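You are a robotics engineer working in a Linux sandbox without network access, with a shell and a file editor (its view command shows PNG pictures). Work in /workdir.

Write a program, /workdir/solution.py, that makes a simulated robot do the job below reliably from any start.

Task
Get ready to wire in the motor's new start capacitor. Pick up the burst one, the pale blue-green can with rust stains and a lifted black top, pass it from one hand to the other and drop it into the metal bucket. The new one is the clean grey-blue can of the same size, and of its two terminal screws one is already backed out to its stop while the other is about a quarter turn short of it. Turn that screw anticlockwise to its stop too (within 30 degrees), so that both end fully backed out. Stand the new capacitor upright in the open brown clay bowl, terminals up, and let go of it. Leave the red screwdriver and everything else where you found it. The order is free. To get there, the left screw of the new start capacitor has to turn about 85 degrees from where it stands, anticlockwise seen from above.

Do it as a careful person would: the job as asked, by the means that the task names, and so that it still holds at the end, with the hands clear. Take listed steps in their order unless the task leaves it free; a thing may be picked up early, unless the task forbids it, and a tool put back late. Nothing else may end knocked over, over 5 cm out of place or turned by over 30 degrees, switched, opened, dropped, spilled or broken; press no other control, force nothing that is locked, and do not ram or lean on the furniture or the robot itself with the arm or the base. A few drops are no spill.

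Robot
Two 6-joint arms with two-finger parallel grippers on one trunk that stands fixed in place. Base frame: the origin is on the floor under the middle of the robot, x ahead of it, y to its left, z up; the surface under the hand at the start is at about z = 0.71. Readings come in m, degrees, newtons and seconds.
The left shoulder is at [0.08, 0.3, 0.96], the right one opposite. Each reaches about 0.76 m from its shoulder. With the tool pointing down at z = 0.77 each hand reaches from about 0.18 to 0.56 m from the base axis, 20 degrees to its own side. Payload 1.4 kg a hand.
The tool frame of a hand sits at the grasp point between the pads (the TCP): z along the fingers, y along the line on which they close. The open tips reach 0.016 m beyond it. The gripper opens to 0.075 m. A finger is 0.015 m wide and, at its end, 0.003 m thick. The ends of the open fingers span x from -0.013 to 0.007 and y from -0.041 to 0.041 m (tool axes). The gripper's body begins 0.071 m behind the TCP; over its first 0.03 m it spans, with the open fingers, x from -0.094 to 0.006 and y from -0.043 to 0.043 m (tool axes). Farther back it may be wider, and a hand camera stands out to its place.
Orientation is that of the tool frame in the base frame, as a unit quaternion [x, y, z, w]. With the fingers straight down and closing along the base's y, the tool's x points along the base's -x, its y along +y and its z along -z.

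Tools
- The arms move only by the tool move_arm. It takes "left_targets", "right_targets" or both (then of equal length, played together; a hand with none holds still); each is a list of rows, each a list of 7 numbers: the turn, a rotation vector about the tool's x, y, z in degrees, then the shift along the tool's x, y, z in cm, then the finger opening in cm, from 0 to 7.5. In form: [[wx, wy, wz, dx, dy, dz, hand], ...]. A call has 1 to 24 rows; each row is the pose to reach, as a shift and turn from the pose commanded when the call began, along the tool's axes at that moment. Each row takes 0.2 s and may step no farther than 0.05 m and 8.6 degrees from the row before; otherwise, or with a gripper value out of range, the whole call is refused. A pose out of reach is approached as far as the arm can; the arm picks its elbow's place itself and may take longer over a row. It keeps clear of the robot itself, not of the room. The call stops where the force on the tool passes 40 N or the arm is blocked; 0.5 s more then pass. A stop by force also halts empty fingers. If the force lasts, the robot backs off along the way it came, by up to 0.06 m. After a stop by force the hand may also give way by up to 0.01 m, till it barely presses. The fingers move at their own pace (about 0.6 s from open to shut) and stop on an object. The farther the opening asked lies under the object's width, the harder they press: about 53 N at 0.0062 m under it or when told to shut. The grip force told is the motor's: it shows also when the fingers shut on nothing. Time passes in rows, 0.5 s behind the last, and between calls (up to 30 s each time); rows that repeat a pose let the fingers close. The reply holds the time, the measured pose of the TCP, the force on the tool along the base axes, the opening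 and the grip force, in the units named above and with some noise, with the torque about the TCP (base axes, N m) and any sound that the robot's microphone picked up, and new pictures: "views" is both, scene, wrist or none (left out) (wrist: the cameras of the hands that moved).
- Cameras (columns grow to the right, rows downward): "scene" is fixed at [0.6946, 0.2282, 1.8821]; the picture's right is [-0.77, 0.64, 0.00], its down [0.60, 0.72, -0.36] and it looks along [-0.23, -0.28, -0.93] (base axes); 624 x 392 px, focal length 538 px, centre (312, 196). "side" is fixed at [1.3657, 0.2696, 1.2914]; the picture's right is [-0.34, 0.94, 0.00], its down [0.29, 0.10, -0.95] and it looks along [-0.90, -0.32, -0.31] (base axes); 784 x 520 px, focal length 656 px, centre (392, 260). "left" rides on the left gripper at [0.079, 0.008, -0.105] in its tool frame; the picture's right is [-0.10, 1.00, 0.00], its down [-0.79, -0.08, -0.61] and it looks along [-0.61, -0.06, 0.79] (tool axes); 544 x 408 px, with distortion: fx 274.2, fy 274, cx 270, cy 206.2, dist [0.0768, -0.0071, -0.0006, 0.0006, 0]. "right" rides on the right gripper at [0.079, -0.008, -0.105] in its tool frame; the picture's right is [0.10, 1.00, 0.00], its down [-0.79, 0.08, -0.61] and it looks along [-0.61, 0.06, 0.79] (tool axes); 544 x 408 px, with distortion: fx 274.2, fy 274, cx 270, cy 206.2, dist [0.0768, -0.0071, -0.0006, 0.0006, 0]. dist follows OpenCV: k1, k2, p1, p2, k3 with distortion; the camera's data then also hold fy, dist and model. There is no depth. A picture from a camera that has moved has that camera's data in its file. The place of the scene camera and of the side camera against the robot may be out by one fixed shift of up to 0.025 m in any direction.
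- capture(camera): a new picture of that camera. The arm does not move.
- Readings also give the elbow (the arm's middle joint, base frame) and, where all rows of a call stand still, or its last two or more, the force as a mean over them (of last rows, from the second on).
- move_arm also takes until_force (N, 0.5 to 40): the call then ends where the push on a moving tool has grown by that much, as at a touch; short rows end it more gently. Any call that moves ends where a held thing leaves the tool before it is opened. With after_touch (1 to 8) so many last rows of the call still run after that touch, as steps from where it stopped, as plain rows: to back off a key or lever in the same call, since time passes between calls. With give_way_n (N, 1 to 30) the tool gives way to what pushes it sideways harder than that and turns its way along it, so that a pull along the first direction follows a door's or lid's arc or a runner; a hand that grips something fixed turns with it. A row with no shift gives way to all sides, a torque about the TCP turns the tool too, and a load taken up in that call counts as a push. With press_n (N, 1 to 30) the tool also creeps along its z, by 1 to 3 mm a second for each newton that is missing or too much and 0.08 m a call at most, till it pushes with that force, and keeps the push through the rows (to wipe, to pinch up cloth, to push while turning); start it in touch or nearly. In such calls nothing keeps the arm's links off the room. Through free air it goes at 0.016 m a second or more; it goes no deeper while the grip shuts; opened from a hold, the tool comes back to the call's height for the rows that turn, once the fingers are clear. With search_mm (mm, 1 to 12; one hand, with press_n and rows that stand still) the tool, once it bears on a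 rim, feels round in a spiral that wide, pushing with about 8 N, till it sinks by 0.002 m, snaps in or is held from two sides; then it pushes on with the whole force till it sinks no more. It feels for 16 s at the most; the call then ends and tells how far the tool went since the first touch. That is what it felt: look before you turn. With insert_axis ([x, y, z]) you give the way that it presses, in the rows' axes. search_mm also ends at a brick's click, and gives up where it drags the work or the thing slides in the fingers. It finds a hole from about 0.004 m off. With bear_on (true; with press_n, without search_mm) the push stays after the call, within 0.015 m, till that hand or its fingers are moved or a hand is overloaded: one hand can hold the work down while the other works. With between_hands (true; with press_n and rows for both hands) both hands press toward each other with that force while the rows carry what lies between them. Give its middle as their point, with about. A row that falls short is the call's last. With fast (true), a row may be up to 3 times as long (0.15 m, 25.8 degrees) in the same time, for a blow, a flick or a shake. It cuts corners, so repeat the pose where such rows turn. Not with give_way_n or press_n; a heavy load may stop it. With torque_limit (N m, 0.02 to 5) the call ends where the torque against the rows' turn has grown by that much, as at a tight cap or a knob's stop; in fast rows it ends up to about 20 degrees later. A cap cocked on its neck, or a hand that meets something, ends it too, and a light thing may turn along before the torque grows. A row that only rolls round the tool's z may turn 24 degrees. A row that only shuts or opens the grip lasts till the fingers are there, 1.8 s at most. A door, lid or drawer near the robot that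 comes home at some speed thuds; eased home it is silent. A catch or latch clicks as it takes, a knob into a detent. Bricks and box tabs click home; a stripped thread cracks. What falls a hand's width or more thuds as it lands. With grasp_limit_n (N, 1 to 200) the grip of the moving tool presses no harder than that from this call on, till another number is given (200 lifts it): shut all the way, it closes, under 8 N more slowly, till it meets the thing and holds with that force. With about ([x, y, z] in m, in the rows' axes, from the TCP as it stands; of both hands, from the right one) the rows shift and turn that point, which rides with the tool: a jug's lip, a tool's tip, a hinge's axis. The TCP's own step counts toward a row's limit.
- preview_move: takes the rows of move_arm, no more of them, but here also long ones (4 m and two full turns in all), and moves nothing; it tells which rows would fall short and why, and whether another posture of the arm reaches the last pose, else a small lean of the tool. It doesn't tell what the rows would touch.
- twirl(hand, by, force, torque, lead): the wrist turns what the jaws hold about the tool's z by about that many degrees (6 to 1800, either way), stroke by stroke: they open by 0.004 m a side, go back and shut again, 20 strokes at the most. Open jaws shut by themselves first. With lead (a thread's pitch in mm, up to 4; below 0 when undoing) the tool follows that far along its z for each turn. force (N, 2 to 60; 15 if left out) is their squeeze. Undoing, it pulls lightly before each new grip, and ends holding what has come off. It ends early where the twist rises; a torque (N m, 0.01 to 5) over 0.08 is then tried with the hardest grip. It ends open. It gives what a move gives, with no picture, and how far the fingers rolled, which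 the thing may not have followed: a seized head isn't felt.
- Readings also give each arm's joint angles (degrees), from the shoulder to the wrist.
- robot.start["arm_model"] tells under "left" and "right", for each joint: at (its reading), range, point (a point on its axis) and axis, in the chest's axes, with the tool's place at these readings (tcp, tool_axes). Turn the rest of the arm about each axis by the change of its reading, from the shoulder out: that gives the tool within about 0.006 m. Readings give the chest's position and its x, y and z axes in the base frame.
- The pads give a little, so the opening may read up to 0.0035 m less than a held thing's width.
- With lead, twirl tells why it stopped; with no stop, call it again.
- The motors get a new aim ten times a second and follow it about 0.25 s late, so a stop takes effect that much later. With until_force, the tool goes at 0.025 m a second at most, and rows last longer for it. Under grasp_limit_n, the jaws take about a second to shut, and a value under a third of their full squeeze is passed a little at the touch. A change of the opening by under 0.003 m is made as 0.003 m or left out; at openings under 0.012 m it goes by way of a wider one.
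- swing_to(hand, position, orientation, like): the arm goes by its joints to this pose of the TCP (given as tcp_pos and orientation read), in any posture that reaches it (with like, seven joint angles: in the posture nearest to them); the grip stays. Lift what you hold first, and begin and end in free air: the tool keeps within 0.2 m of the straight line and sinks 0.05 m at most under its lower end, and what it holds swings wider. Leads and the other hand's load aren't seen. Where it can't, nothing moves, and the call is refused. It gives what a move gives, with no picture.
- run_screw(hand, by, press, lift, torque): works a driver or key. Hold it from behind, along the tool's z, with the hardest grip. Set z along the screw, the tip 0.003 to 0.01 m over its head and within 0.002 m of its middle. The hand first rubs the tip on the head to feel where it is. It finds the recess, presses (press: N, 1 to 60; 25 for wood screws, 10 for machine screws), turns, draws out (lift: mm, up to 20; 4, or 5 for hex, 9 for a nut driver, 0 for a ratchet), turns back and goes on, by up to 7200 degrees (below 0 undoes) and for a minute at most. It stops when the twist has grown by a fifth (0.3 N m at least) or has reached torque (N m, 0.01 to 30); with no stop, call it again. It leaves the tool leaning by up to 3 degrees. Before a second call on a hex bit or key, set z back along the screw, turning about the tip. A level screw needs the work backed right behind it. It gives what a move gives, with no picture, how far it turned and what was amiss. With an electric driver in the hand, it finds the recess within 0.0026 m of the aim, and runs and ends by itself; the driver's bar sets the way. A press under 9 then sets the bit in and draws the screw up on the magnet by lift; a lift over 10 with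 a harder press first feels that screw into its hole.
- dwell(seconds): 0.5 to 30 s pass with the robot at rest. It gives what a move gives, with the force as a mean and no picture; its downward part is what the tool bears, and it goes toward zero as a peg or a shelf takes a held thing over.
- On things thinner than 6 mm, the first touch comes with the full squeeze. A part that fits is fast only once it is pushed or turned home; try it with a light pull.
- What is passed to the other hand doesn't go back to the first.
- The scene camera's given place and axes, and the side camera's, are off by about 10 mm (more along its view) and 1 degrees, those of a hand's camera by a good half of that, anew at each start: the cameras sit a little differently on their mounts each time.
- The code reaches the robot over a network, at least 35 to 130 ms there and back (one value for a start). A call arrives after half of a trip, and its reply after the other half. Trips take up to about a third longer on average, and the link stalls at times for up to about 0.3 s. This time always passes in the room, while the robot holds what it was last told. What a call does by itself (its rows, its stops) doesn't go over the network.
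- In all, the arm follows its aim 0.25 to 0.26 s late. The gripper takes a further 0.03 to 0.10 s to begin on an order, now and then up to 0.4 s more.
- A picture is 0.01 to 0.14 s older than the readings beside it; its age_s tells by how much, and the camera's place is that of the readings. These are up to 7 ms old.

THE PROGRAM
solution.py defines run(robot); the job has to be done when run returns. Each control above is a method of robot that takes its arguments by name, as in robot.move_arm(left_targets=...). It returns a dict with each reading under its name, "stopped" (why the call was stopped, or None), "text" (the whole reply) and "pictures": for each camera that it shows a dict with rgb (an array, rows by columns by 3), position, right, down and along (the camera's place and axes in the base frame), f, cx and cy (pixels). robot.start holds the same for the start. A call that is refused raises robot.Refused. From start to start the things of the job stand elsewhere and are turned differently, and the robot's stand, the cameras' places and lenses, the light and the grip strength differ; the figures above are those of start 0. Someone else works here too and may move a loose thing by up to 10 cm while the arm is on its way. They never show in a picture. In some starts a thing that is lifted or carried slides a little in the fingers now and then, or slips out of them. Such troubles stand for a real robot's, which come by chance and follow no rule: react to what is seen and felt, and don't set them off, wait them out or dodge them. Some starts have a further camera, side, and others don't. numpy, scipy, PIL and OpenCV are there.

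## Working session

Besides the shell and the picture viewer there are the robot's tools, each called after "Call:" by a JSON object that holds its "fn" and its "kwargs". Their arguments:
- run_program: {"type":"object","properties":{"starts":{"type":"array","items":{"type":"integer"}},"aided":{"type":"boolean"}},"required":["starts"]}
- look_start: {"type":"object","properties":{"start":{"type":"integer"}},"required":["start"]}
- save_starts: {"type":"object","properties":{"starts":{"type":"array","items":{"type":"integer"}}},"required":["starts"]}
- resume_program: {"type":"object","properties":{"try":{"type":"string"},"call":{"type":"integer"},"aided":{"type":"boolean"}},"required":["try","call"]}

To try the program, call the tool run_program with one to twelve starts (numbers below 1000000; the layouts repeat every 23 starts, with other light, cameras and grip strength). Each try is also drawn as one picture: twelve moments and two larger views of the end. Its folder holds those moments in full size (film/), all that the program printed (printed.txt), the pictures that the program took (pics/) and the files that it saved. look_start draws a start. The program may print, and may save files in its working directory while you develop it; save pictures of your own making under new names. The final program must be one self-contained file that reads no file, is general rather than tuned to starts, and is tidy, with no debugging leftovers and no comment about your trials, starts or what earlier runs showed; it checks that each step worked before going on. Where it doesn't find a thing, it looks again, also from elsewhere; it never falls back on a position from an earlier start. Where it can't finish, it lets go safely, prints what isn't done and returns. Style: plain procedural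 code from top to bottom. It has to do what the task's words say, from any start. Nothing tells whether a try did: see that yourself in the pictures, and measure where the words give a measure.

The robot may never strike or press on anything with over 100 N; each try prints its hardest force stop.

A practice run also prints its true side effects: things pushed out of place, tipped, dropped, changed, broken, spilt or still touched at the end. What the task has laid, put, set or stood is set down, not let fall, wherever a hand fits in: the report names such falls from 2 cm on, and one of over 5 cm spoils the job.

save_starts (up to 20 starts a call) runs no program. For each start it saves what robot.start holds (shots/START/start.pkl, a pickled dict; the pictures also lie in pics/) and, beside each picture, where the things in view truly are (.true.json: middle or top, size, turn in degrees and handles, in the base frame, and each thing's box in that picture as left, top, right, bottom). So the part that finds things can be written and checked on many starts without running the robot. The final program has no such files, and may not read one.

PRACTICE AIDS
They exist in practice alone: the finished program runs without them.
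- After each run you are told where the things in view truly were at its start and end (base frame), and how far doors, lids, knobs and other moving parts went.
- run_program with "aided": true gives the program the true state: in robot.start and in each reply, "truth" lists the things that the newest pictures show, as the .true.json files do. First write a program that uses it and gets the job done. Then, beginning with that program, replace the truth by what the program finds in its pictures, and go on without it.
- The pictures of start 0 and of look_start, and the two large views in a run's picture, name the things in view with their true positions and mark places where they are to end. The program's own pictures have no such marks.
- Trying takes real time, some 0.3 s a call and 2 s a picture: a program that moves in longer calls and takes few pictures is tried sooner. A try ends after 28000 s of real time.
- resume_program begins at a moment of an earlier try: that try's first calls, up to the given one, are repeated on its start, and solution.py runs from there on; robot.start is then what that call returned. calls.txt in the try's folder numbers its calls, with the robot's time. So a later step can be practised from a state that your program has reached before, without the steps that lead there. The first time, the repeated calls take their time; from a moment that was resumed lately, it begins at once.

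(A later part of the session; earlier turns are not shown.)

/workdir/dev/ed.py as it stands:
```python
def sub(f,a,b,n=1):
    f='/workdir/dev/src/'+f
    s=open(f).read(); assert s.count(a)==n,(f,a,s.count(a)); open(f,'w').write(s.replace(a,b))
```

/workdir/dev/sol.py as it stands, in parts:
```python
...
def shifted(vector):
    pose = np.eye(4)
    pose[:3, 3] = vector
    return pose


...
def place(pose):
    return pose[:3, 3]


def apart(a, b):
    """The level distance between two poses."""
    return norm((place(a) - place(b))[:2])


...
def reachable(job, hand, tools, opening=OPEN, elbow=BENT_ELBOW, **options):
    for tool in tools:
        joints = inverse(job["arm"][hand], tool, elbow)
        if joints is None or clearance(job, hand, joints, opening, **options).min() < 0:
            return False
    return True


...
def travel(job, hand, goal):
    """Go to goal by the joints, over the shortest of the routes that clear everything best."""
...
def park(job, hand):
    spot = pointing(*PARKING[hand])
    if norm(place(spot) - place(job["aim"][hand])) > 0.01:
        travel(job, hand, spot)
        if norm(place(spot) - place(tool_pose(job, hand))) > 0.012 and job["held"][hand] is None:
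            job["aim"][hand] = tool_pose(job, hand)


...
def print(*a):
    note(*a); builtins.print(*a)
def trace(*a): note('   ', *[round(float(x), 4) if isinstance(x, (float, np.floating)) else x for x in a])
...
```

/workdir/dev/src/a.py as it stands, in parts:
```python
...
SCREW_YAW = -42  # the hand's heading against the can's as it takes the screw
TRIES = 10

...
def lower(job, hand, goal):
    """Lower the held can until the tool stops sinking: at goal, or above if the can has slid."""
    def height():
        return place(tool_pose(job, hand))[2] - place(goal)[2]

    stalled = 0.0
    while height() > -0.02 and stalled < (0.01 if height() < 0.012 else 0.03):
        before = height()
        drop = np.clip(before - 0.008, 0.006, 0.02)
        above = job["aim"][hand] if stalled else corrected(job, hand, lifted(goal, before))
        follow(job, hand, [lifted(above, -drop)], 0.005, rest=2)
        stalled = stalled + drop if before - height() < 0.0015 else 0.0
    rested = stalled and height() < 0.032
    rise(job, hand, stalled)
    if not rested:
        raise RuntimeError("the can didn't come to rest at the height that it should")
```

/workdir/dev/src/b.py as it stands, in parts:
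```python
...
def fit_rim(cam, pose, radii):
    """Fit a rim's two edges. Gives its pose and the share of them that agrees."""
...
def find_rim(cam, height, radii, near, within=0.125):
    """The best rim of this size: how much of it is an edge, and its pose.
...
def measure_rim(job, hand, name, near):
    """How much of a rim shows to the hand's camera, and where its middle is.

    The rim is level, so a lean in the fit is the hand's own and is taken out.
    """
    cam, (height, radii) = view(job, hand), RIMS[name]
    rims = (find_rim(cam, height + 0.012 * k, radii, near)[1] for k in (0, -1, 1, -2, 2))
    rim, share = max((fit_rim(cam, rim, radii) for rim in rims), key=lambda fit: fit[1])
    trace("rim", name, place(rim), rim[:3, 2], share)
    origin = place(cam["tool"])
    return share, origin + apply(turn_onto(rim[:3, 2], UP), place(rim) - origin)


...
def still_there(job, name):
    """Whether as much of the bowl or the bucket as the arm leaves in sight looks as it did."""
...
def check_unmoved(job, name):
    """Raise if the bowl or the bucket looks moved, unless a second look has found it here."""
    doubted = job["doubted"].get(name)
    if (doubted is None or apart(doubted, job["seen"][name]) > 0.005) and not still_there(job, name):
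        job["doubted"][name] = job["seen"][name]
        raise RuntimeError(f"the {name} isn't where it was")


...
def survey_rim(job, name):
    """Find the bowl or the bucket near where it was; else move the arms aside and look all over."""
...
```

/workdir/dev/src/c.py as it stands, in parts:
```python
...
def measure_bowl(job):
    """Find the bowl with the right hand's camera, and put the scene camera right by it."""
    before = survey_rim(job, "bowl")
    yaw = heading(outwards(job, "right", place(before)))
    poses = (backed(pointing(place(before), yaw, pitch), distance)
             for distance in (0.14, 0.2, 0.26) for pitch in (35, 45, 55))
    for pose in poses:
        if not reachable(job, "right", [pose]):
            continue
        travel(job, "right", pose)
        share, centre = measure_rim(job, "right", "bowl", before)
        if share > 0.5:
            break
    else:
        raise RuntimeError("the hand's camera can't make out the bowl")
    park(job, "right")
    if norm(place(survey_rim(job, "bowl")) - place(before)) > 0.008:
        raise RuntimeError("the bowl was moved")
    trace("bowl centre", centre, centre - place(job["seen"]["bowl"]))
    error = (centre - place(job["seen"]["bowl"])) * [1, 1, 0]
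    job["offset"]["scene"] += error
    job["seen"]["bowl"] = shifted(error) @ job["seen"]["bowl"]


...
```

```bash
cd /workdir/dev; python3 - <<'E'
from ed import sub
sub('b.py','''    rims = (find_rim(cam, height + 0.012 * k, radii, near)[1] for k in (0, -1, 1, -2, 2))
    rim, share = max((fit_rim(cam, rim, radii) for rim in rims), key=lambda fit: fit[1])
    trace(''','''    rims = [find_rim(cam, height + 0.012 * k, radii, near, 0.08)[1] for k in (0, -1, 1, -2, 2)]
    for _ in range(3):
        rim, share = max((fit_rim(cam, rim, radii) for rim in rims), key=lambda fit: fit[1])
        rims = [rim] + [shifted(0.004 * nudge) @ rim for nudge in np.r_[np.eye(3), -np.eye(3)]]
    trace(''')
sub('c.py','''    for pose in poses:
        if not reachable(job, "right", [pose]):
            continue
        travel(job, "right", pose)
        share, centre = measure_rim(job, "right", "bowl", before)
        if share > 0.5:
            break
    else:
        raise RuntimeError("the hand's camera can't make out the bowl")
    park(job, "right")
    if norm(place(survey_rim(job, "bowl")) - place(before)) > 0.008:
        raise RuntimeError("the bowl was moved")
    trace("bowl centre", centre, centre - place(job["seen"]["bowl"]))
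    error = (centre - place(job["seen"]["bowl"])) * [1, 1, 0]
    job["offset"]["scene"] += error
''','''    best, error = 0.5, None
    for pose in poses:
        if best < 0.66 and reachable(job, "right", [pose]):
            travel(job, "right", pose)
            share, centre = measure_rim(job, "right", "bowl", before)
            if share > best and norm(centre - place(before)) < 0.07:
                best, error = share, (centre - place(before)) * [1, 1, 0]
    if error is None:
        raise RuntimeError("the hand's camera can't make out the bowl")
    park(job, "right")
    if apart(survey_rim(job, "bowl"), before) > 0.008:
        raise RuntimeError("the bowl was moved")
    trace("bowl centre", best, error)
    job["offset"]["scene"] += error
''')
E
cd /workdir; grep -n "^[a-zA-Z]" runs/034_start2087/trace.txt; n=$(grep -n "stopped in row" runs/034_start2087/trace.txt | head -1 | cut -d: -f1); sed -n "$((n-45)),$((n+12))p" runs/034_start2087/trace.txt | cut -c1-200
```

```text
100:Done: the burst capacitor is in the bucket
130:turn_screw: stopped in row 2 (right hand): the force on the tool passed its limit at 40 N (the readings are from after the stop); the commanded pose is now the measured one
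140:turn_screw: stopped in row 5 (right hand): the held thing left the tool; the commanded pose is now the measured one
157:turn_screw: the new can isn't where it was
195:turn_screw: stopped in row 4 (right hand): the held thing left the tool; the commanded pose is now the measured one
262:turn_screw: stopped in row 10 (right hand): the held thing left the tool; the commanded pose is now the measured one
445:Done: the new capacitor's left screw is backed out
499:Done: the new capacitor stands in the bowl
  58 t94.6 l reach<pass_can p [ 0.4   -0.171  0.823] err [1. 1. 2.] [-0.2  0.2  0.1] F [-1.1, 1.4, 1.1] o 0.0749 q [ 56.  48. 111. -43.  81. -91.]
  59 t96.6 l set_grip<close_on p [ 0.4   -0.171  0.822] err [1. 1. 1.] [ 0.   0.3 -0.1] F [-1.0, 2.5, 0.6] o 0.0486 q [ 56.  48. 111. -43.  81. -91.]
  60 t98.6 r set_grip<let_go p [ 0.46  -0.14   0.808] err [ -3.  -3. -10.] [0.9 1.1 0.8] F [0.5, -0.2, -2.5] o 0.0751 q [ 9. 43. 92. 32. 54.  1.]
  61 t100.5 r shift_hand<back_off p [ 0.452 -0.186  0.872] err [-3.  0. -8.] [0.3 1.2 0.8] F [0.5, 1.0, -2.6] o 0.0751 q [ 2. 36. 89. 47. 53. -7.]
  62 t102.9 r travel<park p [ 0.302 -0.422  0.898] err [ 2. -2. -2.] [-0.2  0.  -0.8] F [4.3, -1.6, -0.4] o 0.0751 q [-26.  12. 110.  58.  90.  -2.]
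  view 20 left (call 63)
    held left 0.7564 [ 0.0211  0.0002 -0.    ] [0.9962 0.0107 0.0868] [0.0219 0.     0.0004] [0.9963 0.     0.0864]
  view 21 scene (call 64)
    sight bucket 0.6971 [0.6028 0.2111 0.968 ]
  66 t110.6 l travel<bin_burst_can p [0.608 0.209 1.099] err [ -5.  -0. -12.] [0.4 2.4 0.4] F [-6.1, 0.5, -5.4] o 0.0479 q [ 9. 25. 63. 34. 90. -0.]
  view 22 scene (call 67)
    still bucket 0.5432 0.9738
  TEXT heard: thud, thud
  68 t112.6 l set_grip<let_go p [0.612 0.209 1.106] err [-1. -0. -5.] [0.1 0.8 0.2] F [-3.3, 0.6, -1.8] o 0.0749 q [ 9. 25. 63. 33. 90. -0.]
  69 t117.4 l travel<park p [0.243 0.46  1.06 ] err [ 3. -0. -0.] [ 0.4 -0.3  0.7] F [2.2, 1.1, 3.2] o 0.0749 q [-41. -17. 102.  70.  92.   3.]
  view 23 scene (call 70)
    filled 1.0 279
Done: the burst capacitor is in the bucket
  71 t120.8 r travel<succeeds p [ 0.538 -0.11   0.856] err [-1.  1.  5.] [-0.1 -0.8 -0.2] F [-4.2, -1.9, -0.8] o 0.0751 q [22. 56. 49. 59. 90.  0.]
  view 24 right (call 72)
    outline new [ 0.568 -0.1    0.735] [ 0.5732 -0.0888  0.7399] 1.0
    label 0.9377 66 0.0543
    identify new 0.3612 0.0046 True
    found new [ 0.5736 -0.0882  0.7381] [ 0.9993 -0.006   0.0373] [-0.0376 -0.0521  0.9979]
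  73 t123.3 r set_grip<pick_up p [ 0.539 -0.11   0.856] err [-0.  1.  5.] [-0.1 -0.8 -0.2] F [-6.9, -2.6, -1.6] o 0.0751 q [22. 56. 49. 59. 90.  0.]
  74 t125.3 r travel<pick_up p [ 0.532 -0.094  0.811] err [-2. -1. -8.] [ 0.2  1.1 -0.3] F [4.1, 0.6, -1.5] o 0.0751 q [24. 49. 74. 34. 97. 23.]
  view 25 right (call 75)
    track 1.0 [-0.003  -0.0019  0.006 ] 0.9999
  76 t126.5 r reach<pick_up p [ 0.548 -0.09   0.788] err [-2.  2.  4.] [-0.1  0.1  0.3] F [-1.6, 0.0, 0.6] o 0.0751 q [24. 54. 72. 30. 97. 23.]
  77 t127.7 r reach<pick_up p [ 0.549 -0.092  0.784] err [-3.  2.  4.] [-0.1  0.1  0. ] F [-6.1, -2.5, 1.0] o 0.0751 q [24. 54. 71. 30. 97. 22.]
  view 26 right (call 78)
    track 1.0 [-0.0001 -0.0046 -0.0016] 1.0
  79 t129.1 r reach<pick_up p [ 0.568 -0.094  0.746] err [-2.  1.  4.] [ 0.1 -0.1 -0.2] F [-6.8, -1.7, 2.6] o 0.0751 q [23. 62. 66. 27. 97. 22.]
  80 t130.3 r reach<pick_up p [ 0.57  -0.096  0.742] err [-1.  0.  4.] [ 0.  -0.2 -0.1] F [-3.8, -2.2, 1.6] o 0.0751 q [22. 62. 66. 27. 97. 22.]
  81 t132.2 r set_grip<close_on p [ 0.57  -0.096  0.742] err [-1.  0.  4.] [ 0.1 -0.2 -0.1] F [-6.0, -1.9, 1.4] o 0.0493 q [22. 63. 65. 27. 97. 22.]
  82 t133.6 r shift_hand<rise p [ 0.56 -0.1   0.77] err [-11.  -4. -23.] [ 1.4  2.6 -0.5] F [0.6, -0.1, -3.1] o 0.0493 q [22. 60. 63. 35. 97. 22.]
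  view 27 right (call 83)
    label 0.7335 24 0.0692
    held right 0.875 [0.0012 0.0001 0.0034] [-0.9134  0.0139  0.4068] [0.0012 0.     0.0027] [-0.9056  0.      0.4242]
  84 t137.4 r travel<lay_down p [ 0.38  -0.193  0.766] err [-5. -3. -8.] [0.5 1.8 0.1] F [3.4, 2.7, -3.7] o 0.0491 q [ 19.  24. 130.   3.  91.   4.]
  85 t139.7 r lower<lay_down p [ 0.393 -0.188  0.76 ] err [ 3. -1.  5.] [ 0.3 -0.2  0.1] F [0.9, 0.6, 5.0] o 0.0475 q [ 19.  26. 132.  -3.  91.   4.]
  86 t141.4 r lower<lay_down p [ 0.392 -0.188  0.758] err [10.  1. 17.] [ 0.3 -2.3  0.1] F [-3.3, -0.9, 14.5] o 0.0475 q [ 19.  26. 132.  -4.  91.   4.]
  87 t143.0 r lower<lay_down p [ 0.392 -0.188  0.757] err [17.  4. 27.] [ 0.2 -3.9  0. ] F [-6.1, -2.5, 21.2] o 0.0475 q [ 19.  26. 131.  -3.  91.   4.]
  88 t144.5 r lower<lay_down p [ 0.391 -0.188  0.754] err [17.  3. 35.] [ 0.4 -3.5 -0. ] F [-12.2, -4.3, 31.9] o 0.0475 q [ 19.  27. 131.  -3.  91.   4.]
  89 t145.9 r lower<lay_down p [ 0.39  -0.188  0.752] err [22.  5. 40.] [ 0.5 -4.3 -0.1] F [-11.1, -3.1, 36.3] o 0.0475 q [ 19.  28. 131.  -3.  91.   4.]
  TEXT stopped in row 2 (right hand): the force on the tool passed its limit at 40 N (the readings are from after the stop); the commanded pose is now the measured one
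  90 t146.8 r lower<lay_down p [ 0.392 -0.188  0.759] err [0. 0. 0.] [0. 0. 0.] F [-1.5, -0.5, 5.6] o 0.0475 q [ 19.  26. 130.  -2.  91.   4.]
turn_screw: stopped in row 2 (right hand): the force on the tool passed its limit at 40 N (the readings are from after the stop); the commanded pose is now the measured one
  91 t148.5 l set_grip<free_hand p [0.242 0.46  1.059] err [ 2. -1. -1.] [ 0.3 -0.2  0.7] F [0.1, -0.5, -0.8] o 0.0749 q [-41. -17. 102.  70.  92.   3.]
  view 28 right (call 92)
    label unlike 0.415
    held right 0 [0.0012 0.0001 0.0034] [-0.9134  0.0139  0.4068] [0.0012 0.0001 0.0034] [-0.9134  0.0139  0.4068]
    label unlike 0.3957
    held right 0.6092 [0.0076 0.0001 0.0215] [-0.8978  0.0139  0.4403] [0.0012 0.0001 0.0034] [-0.9134  0.0139  0.4068]
  93 t149.9 r travel<lay_down p [ 0.376 -0.192  0.779] err [ -6.  -1. -14.] [ 0.   1.7 -0.2] F [3.5, 0.3, -3.5] o 0.0475 q [ 19.  20. 133.   2.  91.   4.]
  TEXT stopped in row 5 (right hand): the held thing left the tool; the commanded pose is now the measured one
  94 t151.7 r lower<lay_down p [ 0.394 -0.186  0.782] err [0. 0. 0.] [0. 0. 0.] F [1.7, 0.9, 0.9] o 0.0 q [ 19.  20. 134.  -4.  91.   4.]
turn_screw: stopped in row 5 (right hand): the held thing left the tool; the commanded pose is now the measured one
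```

```bash
cd /workdir/dev; cat > t26.py <<'E'
import glob,re,numpy as np
num=lambda s:[float(x) for x in re.findall(r'-?\d+\.?\d*',s)]
for f in sorted(glob.glob('/workdir/runs/0[23]*/trace.txt')):
    seq=[];prev=None
    for l in list(open(f))+['  0 t0 x end p [0 0 0] err [0 0 0] [0 0 0] F [0,0,0]']:
        m=re.match(r'  \d+ t[\d.]+ (\w) (\S+) p (.*)',l)
        if not m: continue
        n=num(m[3])
        if m[2].startswith('lower<'): seq.append((n[2],n[5],n[11])); who=m[2]
        elif seq:
            print(f.split('/')[3][:14],who[6:9],' '.join(f'{z*1000:.0f}/{e:.0f}/{F:.0f}' for z,e,F in seq)); seq=[]
E
python3 t26.py | awk 'NR%2==0 || length>120' | cut -c1-170 | tail -75
```

```text
020_start102 sta 876/-17/-0 856/-17/-1 829/-24/0 808/-26/0 810/-17/0 802/-19/-1 800/-15/-1 795/-15/4 795/-8/0 794/-3/3
020_start115 sta 862/-19/-0 845/-16/0 821/-19/0 802/-24/0 797/-23/1 795/-19/1 794/-13/1 794/-7/2
020_start117 sta 872/-20/-0 853/-19/-1 830/-23/-0 808/-24/0 802/-24/0 796/-24/3 796/-19/2 796/-13/2
020_start121 sta 868/-20/-1 851/-16/-1 830/-17/-0 811/-17/2 811/-11/1 810/-6/1
020_start122 sta 862/-22/1 846/-19/0 824/-21/-1 820/-11/2 820/-1/1 818/8/2 818/16/4 818/24/7
020_start128 lay 758/1/-0 749/-1/-0 746/1/1 745/7/4 744/11/8
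020_start128 lay 756/-0/-0 749/-0/-0 744/1/1 744/6/4 743/12/7
020_start128 lay 757/0/-0 751/1/-0 745/1/2 745/7/4 743/11/9
020_start129 lay 757/-0/-0 749/-0/-0 743/-1/-0 742/4/3 742/10/8
020_start129 lay 757/-0/0 750/-1/-0 743/-1/-0 743/4/4 742/10/7
020_start129 lay 756/-1/-1 749/-1/-1 744/-1/-0 743/4/4 742/10/7
020_start129 lay 756/-0/-0 749/-0/-1 742/-1/0 741/4/3 741/9/7
020_start129 sta 861/-22/-0 847/-15/-0 828/-15/-0 805/-17/0 805/-11/2 805/-5/4
020_start130 sta 863/-9/1 841/-12/0 818/-15/0 812/-10/2 812/-4/2 811/2/3 811/7/3 811/13/4
020_start133 sta 876/-15/-1 850/-20/-0 829/-21/0 808/-22/1 799/-25/0 797/-22/1 794/-18/2 791/-15/0 788/-12/1 788/-6/4 788/-0/3
020_start134 sta 876/-15/1 855/-16/0 835/-16/1 811/-20/0 805/-20/-1 803/-16/-0 794/-19/0 788/-19/1 788/-13/2 788/-7/3
020_start135 lay 753/0/-0 744/0/-0 738/0/-0 737/5/3 737/11/6
020_start135 lay 755/1/-1 744/0/-1 738/1/1 738/6/4 737/12/8
020_start135 lay 752/-0/0 747/1/-0 740/-0/0 739/5/4 738/10/7
020_start135 lay 756/2/-1 745/2/-0 739/1/0 738/7/4 738/12/8
020_start135 lay 754/1/-0 745/2/1 738/0/1 737/6/4 737/12/8
020_start135 lay 752/-1/-0 747/-0/0 742/1/-1 740/5/3 739/10/5 739/16/8
020_start135 lay 749/-1/-0 744/-1/0 738/-0/2 737/5/2 737/11/7
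020_start135 lay 752/-0/-0 747/1/0 741/2/0 740/6/3 739/12/6
020_start135 lay 753/0/0 747/1/-1 742/2/-0 740/7/3 740/12/6
020_start135 lay 752/-1/1 746/0/-1 742/1/0 740/5/4 740/11/6 738/16/8
020_start135 lay 753/1/-1 744/1/-1 740/2/1 739/8/5 738/13/7
020_start135 lay 751/-2/-0 748/1/-1 742/1/0 741/6/3 740/11/7
020_start135 lay 752/1/-0 744/0/1 739/2/0 739/7/4 738/13/6
020_start135 lay 751/-2/-1 747/1/-1 743/2/-1 740/5/2 740/11/6 738/16/8
020_start135 lay 753/-0/-1 746/-0/-1 741/1/1 740/6/3 740/12/6
020_start135 lay 754/1/-0 747/1/-1 742/2/2 741/7/4 740/13/7
020_start135 sta 870/-15/-0 850/-16/0 825/-21/1 816/-16/2 815/-10/1 815/-4/3 814/1/3 814/7/3
020_start136 sta 869/-27/-0 844/-31/0 831/-25/0 802/-33/2 799/-31/1 796/-28/2 796/-22/1 796/-16/3
022_start135 lay 750/-1/-1 743/0/-0 739/2/2 738/7/5 736/11/8
022_start138 lay 755/1/-0 746/-0/-0 739/-1/-0 737/3/2 737/8/6 736/14/10
022_start139 lay 753/0/1 743/-2/-1 736/-2/0 735/2/4 734/8/12
022_start141 lay 752/0/1 746/1/0 738/-1/0 736/2/3 733/6/5 730/9/8 730/15/14 730/20/19
022_start142 lay 760/-0/0 752/-1/0 746/-1/-2 742/2/1 742/7/5 740/11/8 740/17/11 740/23/16
022_start143 lay 755/-0/-0 746/-1/-1 740/-1/-0 737/1/1 736/7/5 736/12/7
022_start143 sta 869/-15/-0 848/-16/1 825/-18/0 807/-20/2 806/-15/1 806/-9/2
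022_start146 sta 862/-19/-0 844/-17/0 819/-22/0 802/-24/2 796/-25/1 794/-21/-0 788/-21/-0 787/-16/1 787/-10/2
022_start147 sta 860/-21/-0 843/-18/0 823/-18/0 803/-20/0 796/-21/1 790/-21/-0 787/-18/1 786/-12/2 786/-7/3
022_start149 sta 866/-25/-1 847/-24/0 826/-25/1 810/-23/1 810/-17/2 810/-11/-3
022_start150 sta 864/-17/0 841/-19/0 818/-22/0 805/-21/1 799/-21/0 796/-18/-0 790/-18/0 782/-20/1 780/-16/1 780/-10/2 780/-4/3
022_start154 sta 873/-19/0 854/-18/-1 827/-25/0 807/-25/1 805/-21/0 799/-21/-1 799/-15/0 798/-10/2
022_start160 sta 871/-19/-0 844/-26/0 823/-27/1 804/-27/1 799/-26/-0 797/-22/2 793/-20/1 794/-13/2 796/-5/3
033_start141 lay 751/-1/-1 743/-2/-0 738/-1/0 738/4/2 738/10/4
033_start2023 sta 868/-20/-0 850/-18/-0 824/-24/1 802/-26/1 795/-27/2 795/-22/2 797/-14/2
034_start1001 sta 864/-17/0 842/-20/0 816/-26/-0 806/-24/2 800/-23/1 797/-21/1 789/-23/0 781/-24/1 781/-19/1 781/-13/2
034_start2018 sta 876/-22/1 849/-29/1 832/-27/-2 818/-21/2 817/-14/3 817/-6/4 816/1/3 815/7/7
034_start2025 sta 876/-17/0 856/-16/-1 831/-22/0 808/-24/1 803/-24/1 801/-20/1 800/-14/2 800/-9/2
034_start2031 sta 861/-23/0 842/-23/0 823/-22/1 819/-12/2 818/-2/3 817/7/6 817/15/5 816/23/6
034_start2037 sta 872/-16/0 852/-16/-1 826/-21/-0 820/-11/2 820/0/1 819/9/4 818/18/4
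034_start2048 sta 878/-16/1 858/-16/-0 831/-22/-2 809/-25/1 804/-23/-1 801/-21/2 800/-15/1 800/-9/2
034_start2071 lay 755/0/-1 747/-1/-1 741/-1/-0 737/2/0 737/7/3 736/13/8
034_start2087 lay 760/5/5 758/17/14 757/27/21 754/35/32 752/40/36 759/0/6
034_start2087 lay 756/-2/-2 752/1/-0 747/1/1 747/7/4 746/12/7
034_start2087 lay 754/-2/0 748/-2/-0 745/0/3 744/6/5 744/11/9
034_start2087 sta 866/-38/-3 858/-26/0 834/-30/1 820/-24/-0 818/-16/1 817/-9/3 816/-2/3 816/3/2
034_start2092 sta 868/-19/0 849/-17/0 825/-21/0 802/-24/0 796/-25/1 791/-23/2 791/-17/2 791/-11/1
034_start2097 sta 865/-17/-0 845/-17/0 823/-19/1 801/-22/-1 795/-23/0 788/-24/0 784/-22/1 784/-16/2 784/-10/3
034_start2099 sta 895/-18/-1 878/-15/-1 856/-17/-0 829/-24/1 810/-23/0 808/-19/1 808/-13/1 808/-7/2
```

```bash
cd /workdir/dev; python3 - <<'E'
from ed import sub
sub('a.py','''    stalled = 0.0
    while height() > -0.02 and stalled < (0.01 if height() < 0.012 else 0.03):''','''    def bears():
        return job["reply"][hand + "_wrist_force"][2] > 12

    stalled = 0.0
    while height() > -0.02 and stalled < (0.01 if height() < 0.012 or bears() else 0.03):''')
sub('a.py','''stalled + drop if before - height() < 0.0015 else 0.0''','''stalled + drop if bears() or before - height() < 0.0015 else 0.0''')
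E
cd /workdir; sed -n 140,270p runs/034_start2087/trace.txt | grep -v "^  view\|set_grip<free\|label " | cut -c1-170; python3 dev/build.py; awk 'length>100' dev/src/[abc].py
```

```text
turn_screw: stopped in row 5 (right hand): the held thing left the tool; the commanded pose is now the measured one
  97 t157.2 r shift_hand<back_off p [ 0.366 -0.196  0.83 ] err [-0. -1. -5.] [ 0.2  1.5 -0.1] F [2.4, 1.0, -1.1] o 0.0059 q [ 19.   7. 136.   9.  91.   4.]
  99 t162.3 r travel<park p [ 0.296 -0.419  0.898] err [-4.  1. -2.] [1.2 1.  0.2] F [-2.8, 2.2, -0.6] o 0.0747 q [-26.  12. 111.  58.  91.  -1.]
  100 t165.1 r travel<succeeds p [ 0.368 -0.198  0.85 ] err [-1. -3. -1.] [0.2 1.  0.5] F [-0.3, 0.5, 0.5] o 0.0747 q [ 18.  15. 118.  33.  90.   0.]
    outline new [ 0.398  -0.1854  0.735 ] [ 0.3841 -0.1845  0.7374] 1.0
    identify new 0.388 -0.0036 True
    found new [ 0.3842 -0.1843  0.7356] [0.9695 0.2404 0.0478] [-0.0358 -0.0539  0.9979]
  102 t168.1 r set_grip<pinch_screw p [ 0.368 -0.198  0.85 ] err [-1. -3. -1.] [0.2 1.  0.5] F [0.1, -0.1, 1.3] o 0.0112 q [ 18.  15. 118.  33.  90.   0.]
  103 t170.7 r travel<pinch_screw p [ 0.442 -0.166  0.793] err [-5. -3. -4.] [ 1.   0.3 -0.5] F [-5.0, -1.0, 0.7] o 0.0112 q [14. 47. 83. 51. 88. 42.]
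turn_screw: the new can isn't where it was
  106 t174.2 r shift_hand<back_off p [ 0.44  -0.167  0.843] err [ -7.  -2. -14.] [ 1.9  1.6 -0. ] F [-0.5, 0.4, -1.7] o 0.0112 q [14. 44. 76. 62. 88. 42.]
  108 t178.9 r travel<park p [ 0.298 -0.418  0.898] err [-2.  2. -2.] [1.  1.8 0.3] F [3.5, -1.6, -0.4] o 0.0747 q [-26.  13. 110.  59.  91.  -0.]
  109 t181.7 r travel<succeeds p [ 0.356 -0.197  0.849] err [ 1. -3. -2.] [0.2 1.  0.6] F [0.1, -0.8, 1.1] o 0.0747 q [ 19.  13. 121.  33.  90.   0.]
  111 t185.1 r travel<park p [ 0.296 -0.42   0.895] err [-4. -0. -5.] [ 0.8  1.8 -0.2] F [0.0, 0.7, -2.2] o 0.0747 q [-26.  13. 110.  59.  91.  -1.]
    patch [ 0.292 -0.248  0.735] 1.0 0.331 0.0058
    patch [0.788 0.452 0.735] 0.5 0.2731 -0.0131
    patch [ 0.324 -0.216  0.735] 0.4333 0.3027 0.0059
    patch [ 0.26  -0.28   0.735] 0.5914 0.3244 0.0045
    patch [ 0.628 -0.248  0.735] 0.4167 0.0 0.0
    patch [0.82  0.484 0.735] 0.5 0.2799 -0.0144
  113 t187.9 r travel<succeeds p [ 0.257 -0.258  0.85 ] err [-4. -3. -1.] [0.1 1.8 0.2] F [0.5, -0.2, 0.3] o 0.0747 q [ 12. -11. 144.  33.  90.  -0.]
    outline new [ 0.292 -0.248  0.735] [ 0.3006 -0.2372  0.7387] 1.0
    identify new 0.3569 -0.0055 False
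    end 144 0.4201
    inked 0 0
    found new [ 0.3006 -0.2372  0.7387] [0.6352 0.772  0.0224] [-0.4768  0.4147 -0.775 ]
  115 t190.6 r set_grip<pick_up p [ 0.257 -0.258  0.85 ] err [-4. -3. -1.] [0.1 1.7 0.2] F [3.1, -0.1, -0.1] o 0.0657 q [ 12. -11. 144.  33.  90.  -0.]
  116 t193.3 r travel<pick_up p [ 0.261 -0.23   0.824] err [-3. -1. -1.] [-1.2  1.   0.4] F [0.3, -1.0, 1.8] o 0.0657 q [ 35.  -5. 149.  21. 105. -19.]
    track 1.0 [-0.0065  0.0023  0.0002] 0.9998
  118 t194.8 r reach<pick_up p [ 0.27  -0.233  0.784] err [-3. -1.  0.] [-0.6  0.9  0.1] F [0.1, 1.2, 2.0] o 0.0657 q [ 33.   5. 153.   6. 105. -21.]
  119 t195.9 r reach<pick_up p [ 0.273 -0.232  0.782] err [-4. -2. -2.] [-0.9  1.2 -0.2] F [-0.9, 1.2, 1.6] o 0.0657 q [ 33.   6. 154.   4. 105. -22.]
  120 t197.1 r reach<pick_up p [ 0.273 -0.231  0.782] err [-5. -1. -3.] [-1.1  1.3 -0.2] F [1.4, 1.0, -0.4] o 0.0657 q [ 33.   6. 154.   4. 105. -21.]
    track 0.9833 [-0.0005 -0.0034  0.0004] 0.9999
  122 t198.5 r reach<pick_up p [ 0.285 -0.241  0.74 ] err [-5. -3. -2.] [-0.4  1.2  0. ] F [-2.2, 0.4, 1.5] o 0.0657 q [ 29.  19. 154. -11. 104. -25.]
  123 t199.7 r reach<pick_up p [ 0.288 -0.239  0.741] err [-7. -4. -4.] [-0.8  1.5  0.1] F [-1.1, -1.1, -0.4] o 0.0657 q [ 29.  19. 154. -12. 104. -25.]
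  124 t200.8 r reach<pick_up p [ 0.29  -0.238  0.742] err [-8. -4. -6.] [-1.1  2.   0. ] F [-1.6, -0.1, -1.5] o 0.0657 q [ 29.  19. 154. -11. 104. -25.]
  125 t202.8 r set_grip<close_on p [ 0.291 -0.238  0.742] err [-6. -4. -5.] [-0.8  1.8 -0. ] F [0.7, 1.0, -0.1] o 0.0491 q [ 29.  19. 154. -11. 104. -25.]
  TEXT stopped in row 4 (right hand): the held thing left the tool; the commanded pose is now the measured one
  126 t204.4 r shift_hand<rise p [ 0.29  -0.238  0.797] err [0. 0. 0.] [0. 0. 0.] F [0.1, -0.4, 0.1] o 0.0 q [ 29.   4. 151.   7. 104. -25.]
turn_screw: stopped in row 4 (right hand): the held thing left the tool; the commanded pose is now the measured one
  129 t209.7 r shift_hand<back_off p [ 0.265 -0.236  0.848] err [-3. -2. -4.] [-0.6  0.4 -0.2] F [0.8, -0.9, -2.1] o 0.0059 q [ 33. -12. 148.  26. 104. -22.]
  131 t215.1 r travel<park p [ 0.298 -0.42   0.901] err [-2.  0.  1.] [ 0.1 -0.1 -0.4] F [-1.6, 1.8, -0.5] o 0.0751 q [-26.  11. 111.  58.  90.  -2.]
  132 t217.7 r travel<succeeds p [ 0.264 -0.247  0.852] err [ 1. -0.  1.] [-0.2  0.1  0.4] F [2.0, 0.0, 1.2] o 0.0751 q [ 14. -10. 144.  32.  90.  -0.]
    outline new [ 0.293  -0.2383  0.735 ] [ 0.3211 -0.2519  0.7377] 1.0
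    identify new 0.4089 -0.0021 True
  134 t219.5 r travel<succeeds p [ 0.289 -0.257  0.852] err [-2.  0. -0.] [-0.5  0.2 -0.5] F [-2.7, 0.1, -0.4] o 0.0751 q [ 10.  -5. 139.  31.  90.  -0.]
    outline new [ 0.3217 -0.2522  0.7365] [ 0.3225 -0.2545  0.7372] 1.0
    identify new 0.394 -0.0019 True
    found new [ 0.3229 -0.2549  0.736 ] [0.6225 0.7798 0.0666] [-0.7758  0.6261 -0.0789]
  136 t222.1 r set_grip<pick_up p [ 0.291 -0.257  0.852] err [-1.  1. -0.] [-0.4 -0.1 -0.4] F [-0.4, 1.3, 0.4] o 0.0661 q [ 10.  -5. 139.  31.  90.  -0.]
  137 t224.1 r travel<pick_up p [ 0.287 -0.246  0.827] err [0. 1. 1.] [-0.2 -0.1  0.4] F [1.5, -0.6, 0.5] o 0.0661 q [ 28.  -4. 148.  18. 104. -27.]
    track 0.9917 [-0.0058  0.0029  0.0007] 0.9997
  139 t225.5 r reach<pick_up p [ 0.299 -0.247  0.787] err [2. 2. 2.] [ 0.2 -0.5  0.2] F [-0.1, 0.2, 2.5] o 0.0661 q [ 26.   6. 152.   2. 103. -28.]
  140 t226.6 r reach<pick_up p [ 0.296 -0.249  0.784] err [1. 2. 2.] [ 0.1 -0.2  0.3] F [-0.3, -0.1, -1.0] o 0.0661 q [ 26.   7. 152.   2. 103. -28.]
    track 0.9833 [-0.0013 -0.0042  0.0005] 1.0
  142 t228.1 r reach<pick_up p [ 0.311 -0.254  0.744] err [-2.  2.  0.] [ 0.2  0.3 -0. ] F [-2.8, -0.4, 2.2] o 0.0661 q [ 23.  20. 152. -12. 102. -31.]
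  143 t229.2 r reach<pick_up p [ 0.313 -0.257  0.743] err [-1.  1.  0.] [-0.   0.2 -0. ] F [-3.0, -0.4, 1.3] o 0.0661 q [ 22.  20. 152. -12. 101. -32.]
  144 t231.2 r set_grip<close_on p [ 0.315 -0.256  0.744] err [0. 1. 0.] [ 0.2 -0.   0.1] F [-0.7, 0.7, 1.7] o 0.049 q [ 22.  20. 152. -12. 101. -32.]
  145 t232.6 r shift_hand<rise p [ 0.307 -0.259  0.792] err [-8. -1. -6.] [-0.9  1.1 -0.2] F [0.7, 1.6, -5.3] o 0.049 q [ 22.   6. 149.   6. 101. -32.]
    held right 0.9605 [0.0029 0.0002 0.008 ] [-0.9873  0.0002  0.1586] [0.0009 0.     0.0073] [-0.9838  0.      0.1791]
  147 t235.1 r travel<lay_down p [ 0.386 -0.195  0.776] err [-1. -2. -2.] [ 0.9 -0.1 -0.6] F [-3.1, 0.6, -0.9] o 0.0488 q [  9.  33. 113.  26.  70.  -4.]
  148 t237.1 r lower<lay_down p [ 0.386 -0.192  0.756] err [-3. -2. -2.] [ 0.8  0.5 -0.5] F [-1.6, 0.3, -1.6] o 0.0488 q [  9.  37. 112.  24.  69.  -3.]
  149 t238.4 r lower<lay_down p [ 0.392 -0.192  0.752] err [ 2. -1.  1.] [ 0.7  0.  -0.8] F [0.3, 0.2, -0.2] o 0.0488 q [  9.  38. 112.  22.  69.  -3.]
  150 t239.8 r lower<lay_down p [ 0.387 -0.192  0.747] err [ 2. -1.  1.] [ 0.6 -0.2 -0.8] F [-1.6, 0.1, 0.8] o 0.0488 q [  9.  38. 113.  21.  69.  -3.]
  151 t241.1 r lower<lay_down p [ 0.388 -0.192  0.747] err [ 2. -1.  7.] [ 0.6 -0.5 -0.7] F [-1.8, -0.1, 4.2] o 0.0488 q [  9.  38. 113.  21.  69.  -3.]
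  152 t242.5 r lower<lay_down p [ 0.387 -0.191  0.746] err [ 1.  1. 12.] [ 0.1 -0.4 -0.6] F [-5.0, -0.6, 7.1] o 0.0488 q [  9.  38. 113.  21.  69.  -3.]
  153 t243.4 r shift_hand<rise p [ 0.388 -0.192  0.747] err [2. 0. 1.] [ 0.2 -0.6 -0.5] F [0.6, 0.1, 0.5] o 0.0488 q [  9.  38. 113.  21.  69.  -3.]
  154 t245.4 r set_grip<let_go p [ 0.387 -0.191  0.748] err [1. 1. 2.] [ 0.2 -0.4 -0.3] F [-0.4, -0.5, 0.5] o 0.0617 q [  9.  38. 113.  21.  69.  -3.]
  155 t247.2 r shift_hand<back_off p [ 0.378 -0.217  0.805] err [-4.  1. -5.] [0.4 0.9 0.3] F [-0.2, -0.7, -2.6] o 0.0617 q [  5.  29. 112.  34.  69.  -7.]
  156 t248.9 r set_grip<lay_down p [ 0.378 -0.217  0.806] err [-4.  1. -5.] [0.4 0.9 0.3] F [0.6, 0.9, -2.9] o 0.0749 q [  5.  29. 112.  34.  69.  -7.]
  157 t250.7 r travel<succeeds p [ 0.355 -0.198  0.85 ] err [ 0.  0. -1.] [-0.3  0.4  0. ] F [3.4, -0.1, -0.1] o 0.0749 q [ 19.  12. 121.  32.  90.  -0.]
    outline new [ 0.3843 -0.1882  0.7349] [ 0.3849 -0.169   0.7397] 1.0
    identify new 0.3749 -0.0037 False
    end 144 0.1916
    inked 0 491
    found new [ 0.3849 -0.169   0.7397] [0.9637 0.2668 0.0083] [-0.2486  0.9085 -0.3358]
  159 t253.5 r set_grip<pick_up p [ 0.355 -0.198  0.85 ] err [ 0.  0. -1.] [-0.3  0.4  0. ] F [2.9, -0.2, -0.1] o 0.0659 q [ 19.  12. 121.  32.  90.  -0.]
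  160 t255.2 r travel<pick_up p [ 0.358 -0.142  0.827] err [-1.  0.  2.] [-0.4 -0.1 -0. ] F [-3.6, -3.4, 1.1] o 0.0659 q [ 36.  29. 106.  43. 112.  18.]
    track 0.9583 [-0.0065  0.0013 -0.0045] 0.9997
  162 t256.8 r reach<pick_up p [ 0.367 -0.148  0.785] err [2. 5. 6.] [-0.7 -0.6  0.1] F [-0.6, 0.8, 1.5] o 0.0659 q [ 35.  34. 108.  34. 112.  18.]
  163 t257.9 r reach<pick_up p [ 0.364 -0.153  0.778] err [1. 5. 4.] [-0.7 -0.4  0. ] F [-0.4, 0.6, 1.5] o 0.0659 q [ 34.  35. 109.  34. 112.  18.]
    track 0.9917 [ 0.0003 -0.005   0.0004] 1.0
  165 t259.3 r reach<pick_up p [ 0.379 -0.167  0.744] err [2. 3. 6.] [-0.  -0.8  0. ] F [-0.2, 0.6, 2.4] o 0.0659 q [ 31.  40. 110.  25. 112.  15.]
  166 t260.5 r reach<pick_up p [ 0.376 -0.171  0.737] err [2. 3. 5.] [-0.2 -0.6  0.2] F [-0.2, 0.1, 2.3] o 0.0657 q [ 31.  41. 111.  24. 112.  15.]
  167 t262.5 r set_grip<close_on p [ 0.376 -0.17   0.737] err [2. 3. 5.] [-0.  -0.7  0.1] F [2.6, 1.7, 2.4] o 0.0491 q [ 31.  41. 111.  24. 112.  15.]
  168 t263.8 r shift_hand<rise p [ 0.368 -0.175  0.778] err [ -6.  -2. -10.] [ 0.2  0.9 -0.6] F [1.7, 2.0, -6.0] o 0.0491 q [ 31.  34. 110.  32. 112.  15.]
    held right 1.0 [-0.0003  0.0002  0.0069] [-0.989   0.0173  0.1467] [-0.0008 -0.      0.0072] [-0.9852  0.      0.1717]
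  TEXT stopped in row 10 (right hand): the held thing left the tool; the commanded pose is now the measured one
  170 t266.9 r travel<lay_down p [ 0.384 -0.191  0.778] err [0. 0. 0.] [0. 0. 0.] F [0.9, 0.1, 1.2] o 0.0 q [  9.  34. 112.  28.  69.  -2.]
turn_screw: stopped in row 10 (right hand): the held thing left the tool; the commanded pose is now the measured one
  173 t272.4 r shift_hand<back_off p [ 0.377 -0.214  0.826] err [-4. -0. -7.] [0.4 0.9 0.4] F [0.2, 0.1, -2.9] o 0.0059 q [  6.  27. 110.  40.  69.  -6.]
  175 t276.8 r travel<park p [ 0.302 -0.418  0.896] err [ 2.  2. -4.] [-0.   0.  -0.3] F [0.8, -0.3, 0.8] o 0.0751 q [-26.  12. 111.  57.  90.  -1.]
  176 t279.5 r travel<succeeds p [ 0.356 -0.199  0.852] err [ 1. -0.  1.] [ 0.  -0.2  0.4] F [-0.3, -1.4, 1.1] o 0.0751 q [ 19.  11. 122.  32.  90.   0.]
    outline new [ 0.3843 -0.1886  0.735 ] [ 0.3672 -0.1322  0.741 ] 0.9821
1633 lines
    if (doubted is None or apart(doubted, job["seen"][name]) > 0.005) and not still_there(job, name):
```

```bash
cd /workdir/dev; python3 - <<'E'
from ed import sub
sub('b.py','''    doubted = job["doubted"].get(name)
    if (doubted is None or apart(doubted, job["seen"][name]) > 0.005) and not still_there(job, name):
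        job["doubted"][name] = job["seen"][name]
''','''    doubted, rim = job["doubted"].get(name), job["seen"][name]
    if (doubted is None or apart(doubted, rim) > 0.005) and not still_there(job, name):
        job["doubted"][name] = rim
''')
sub('a.py','TRIES = 10','TRIES = 15')
E
cd /workdir; python3 dev/build.py; awk 'length>100' dev/src/[abc].py
```

```text
1633 lines
```

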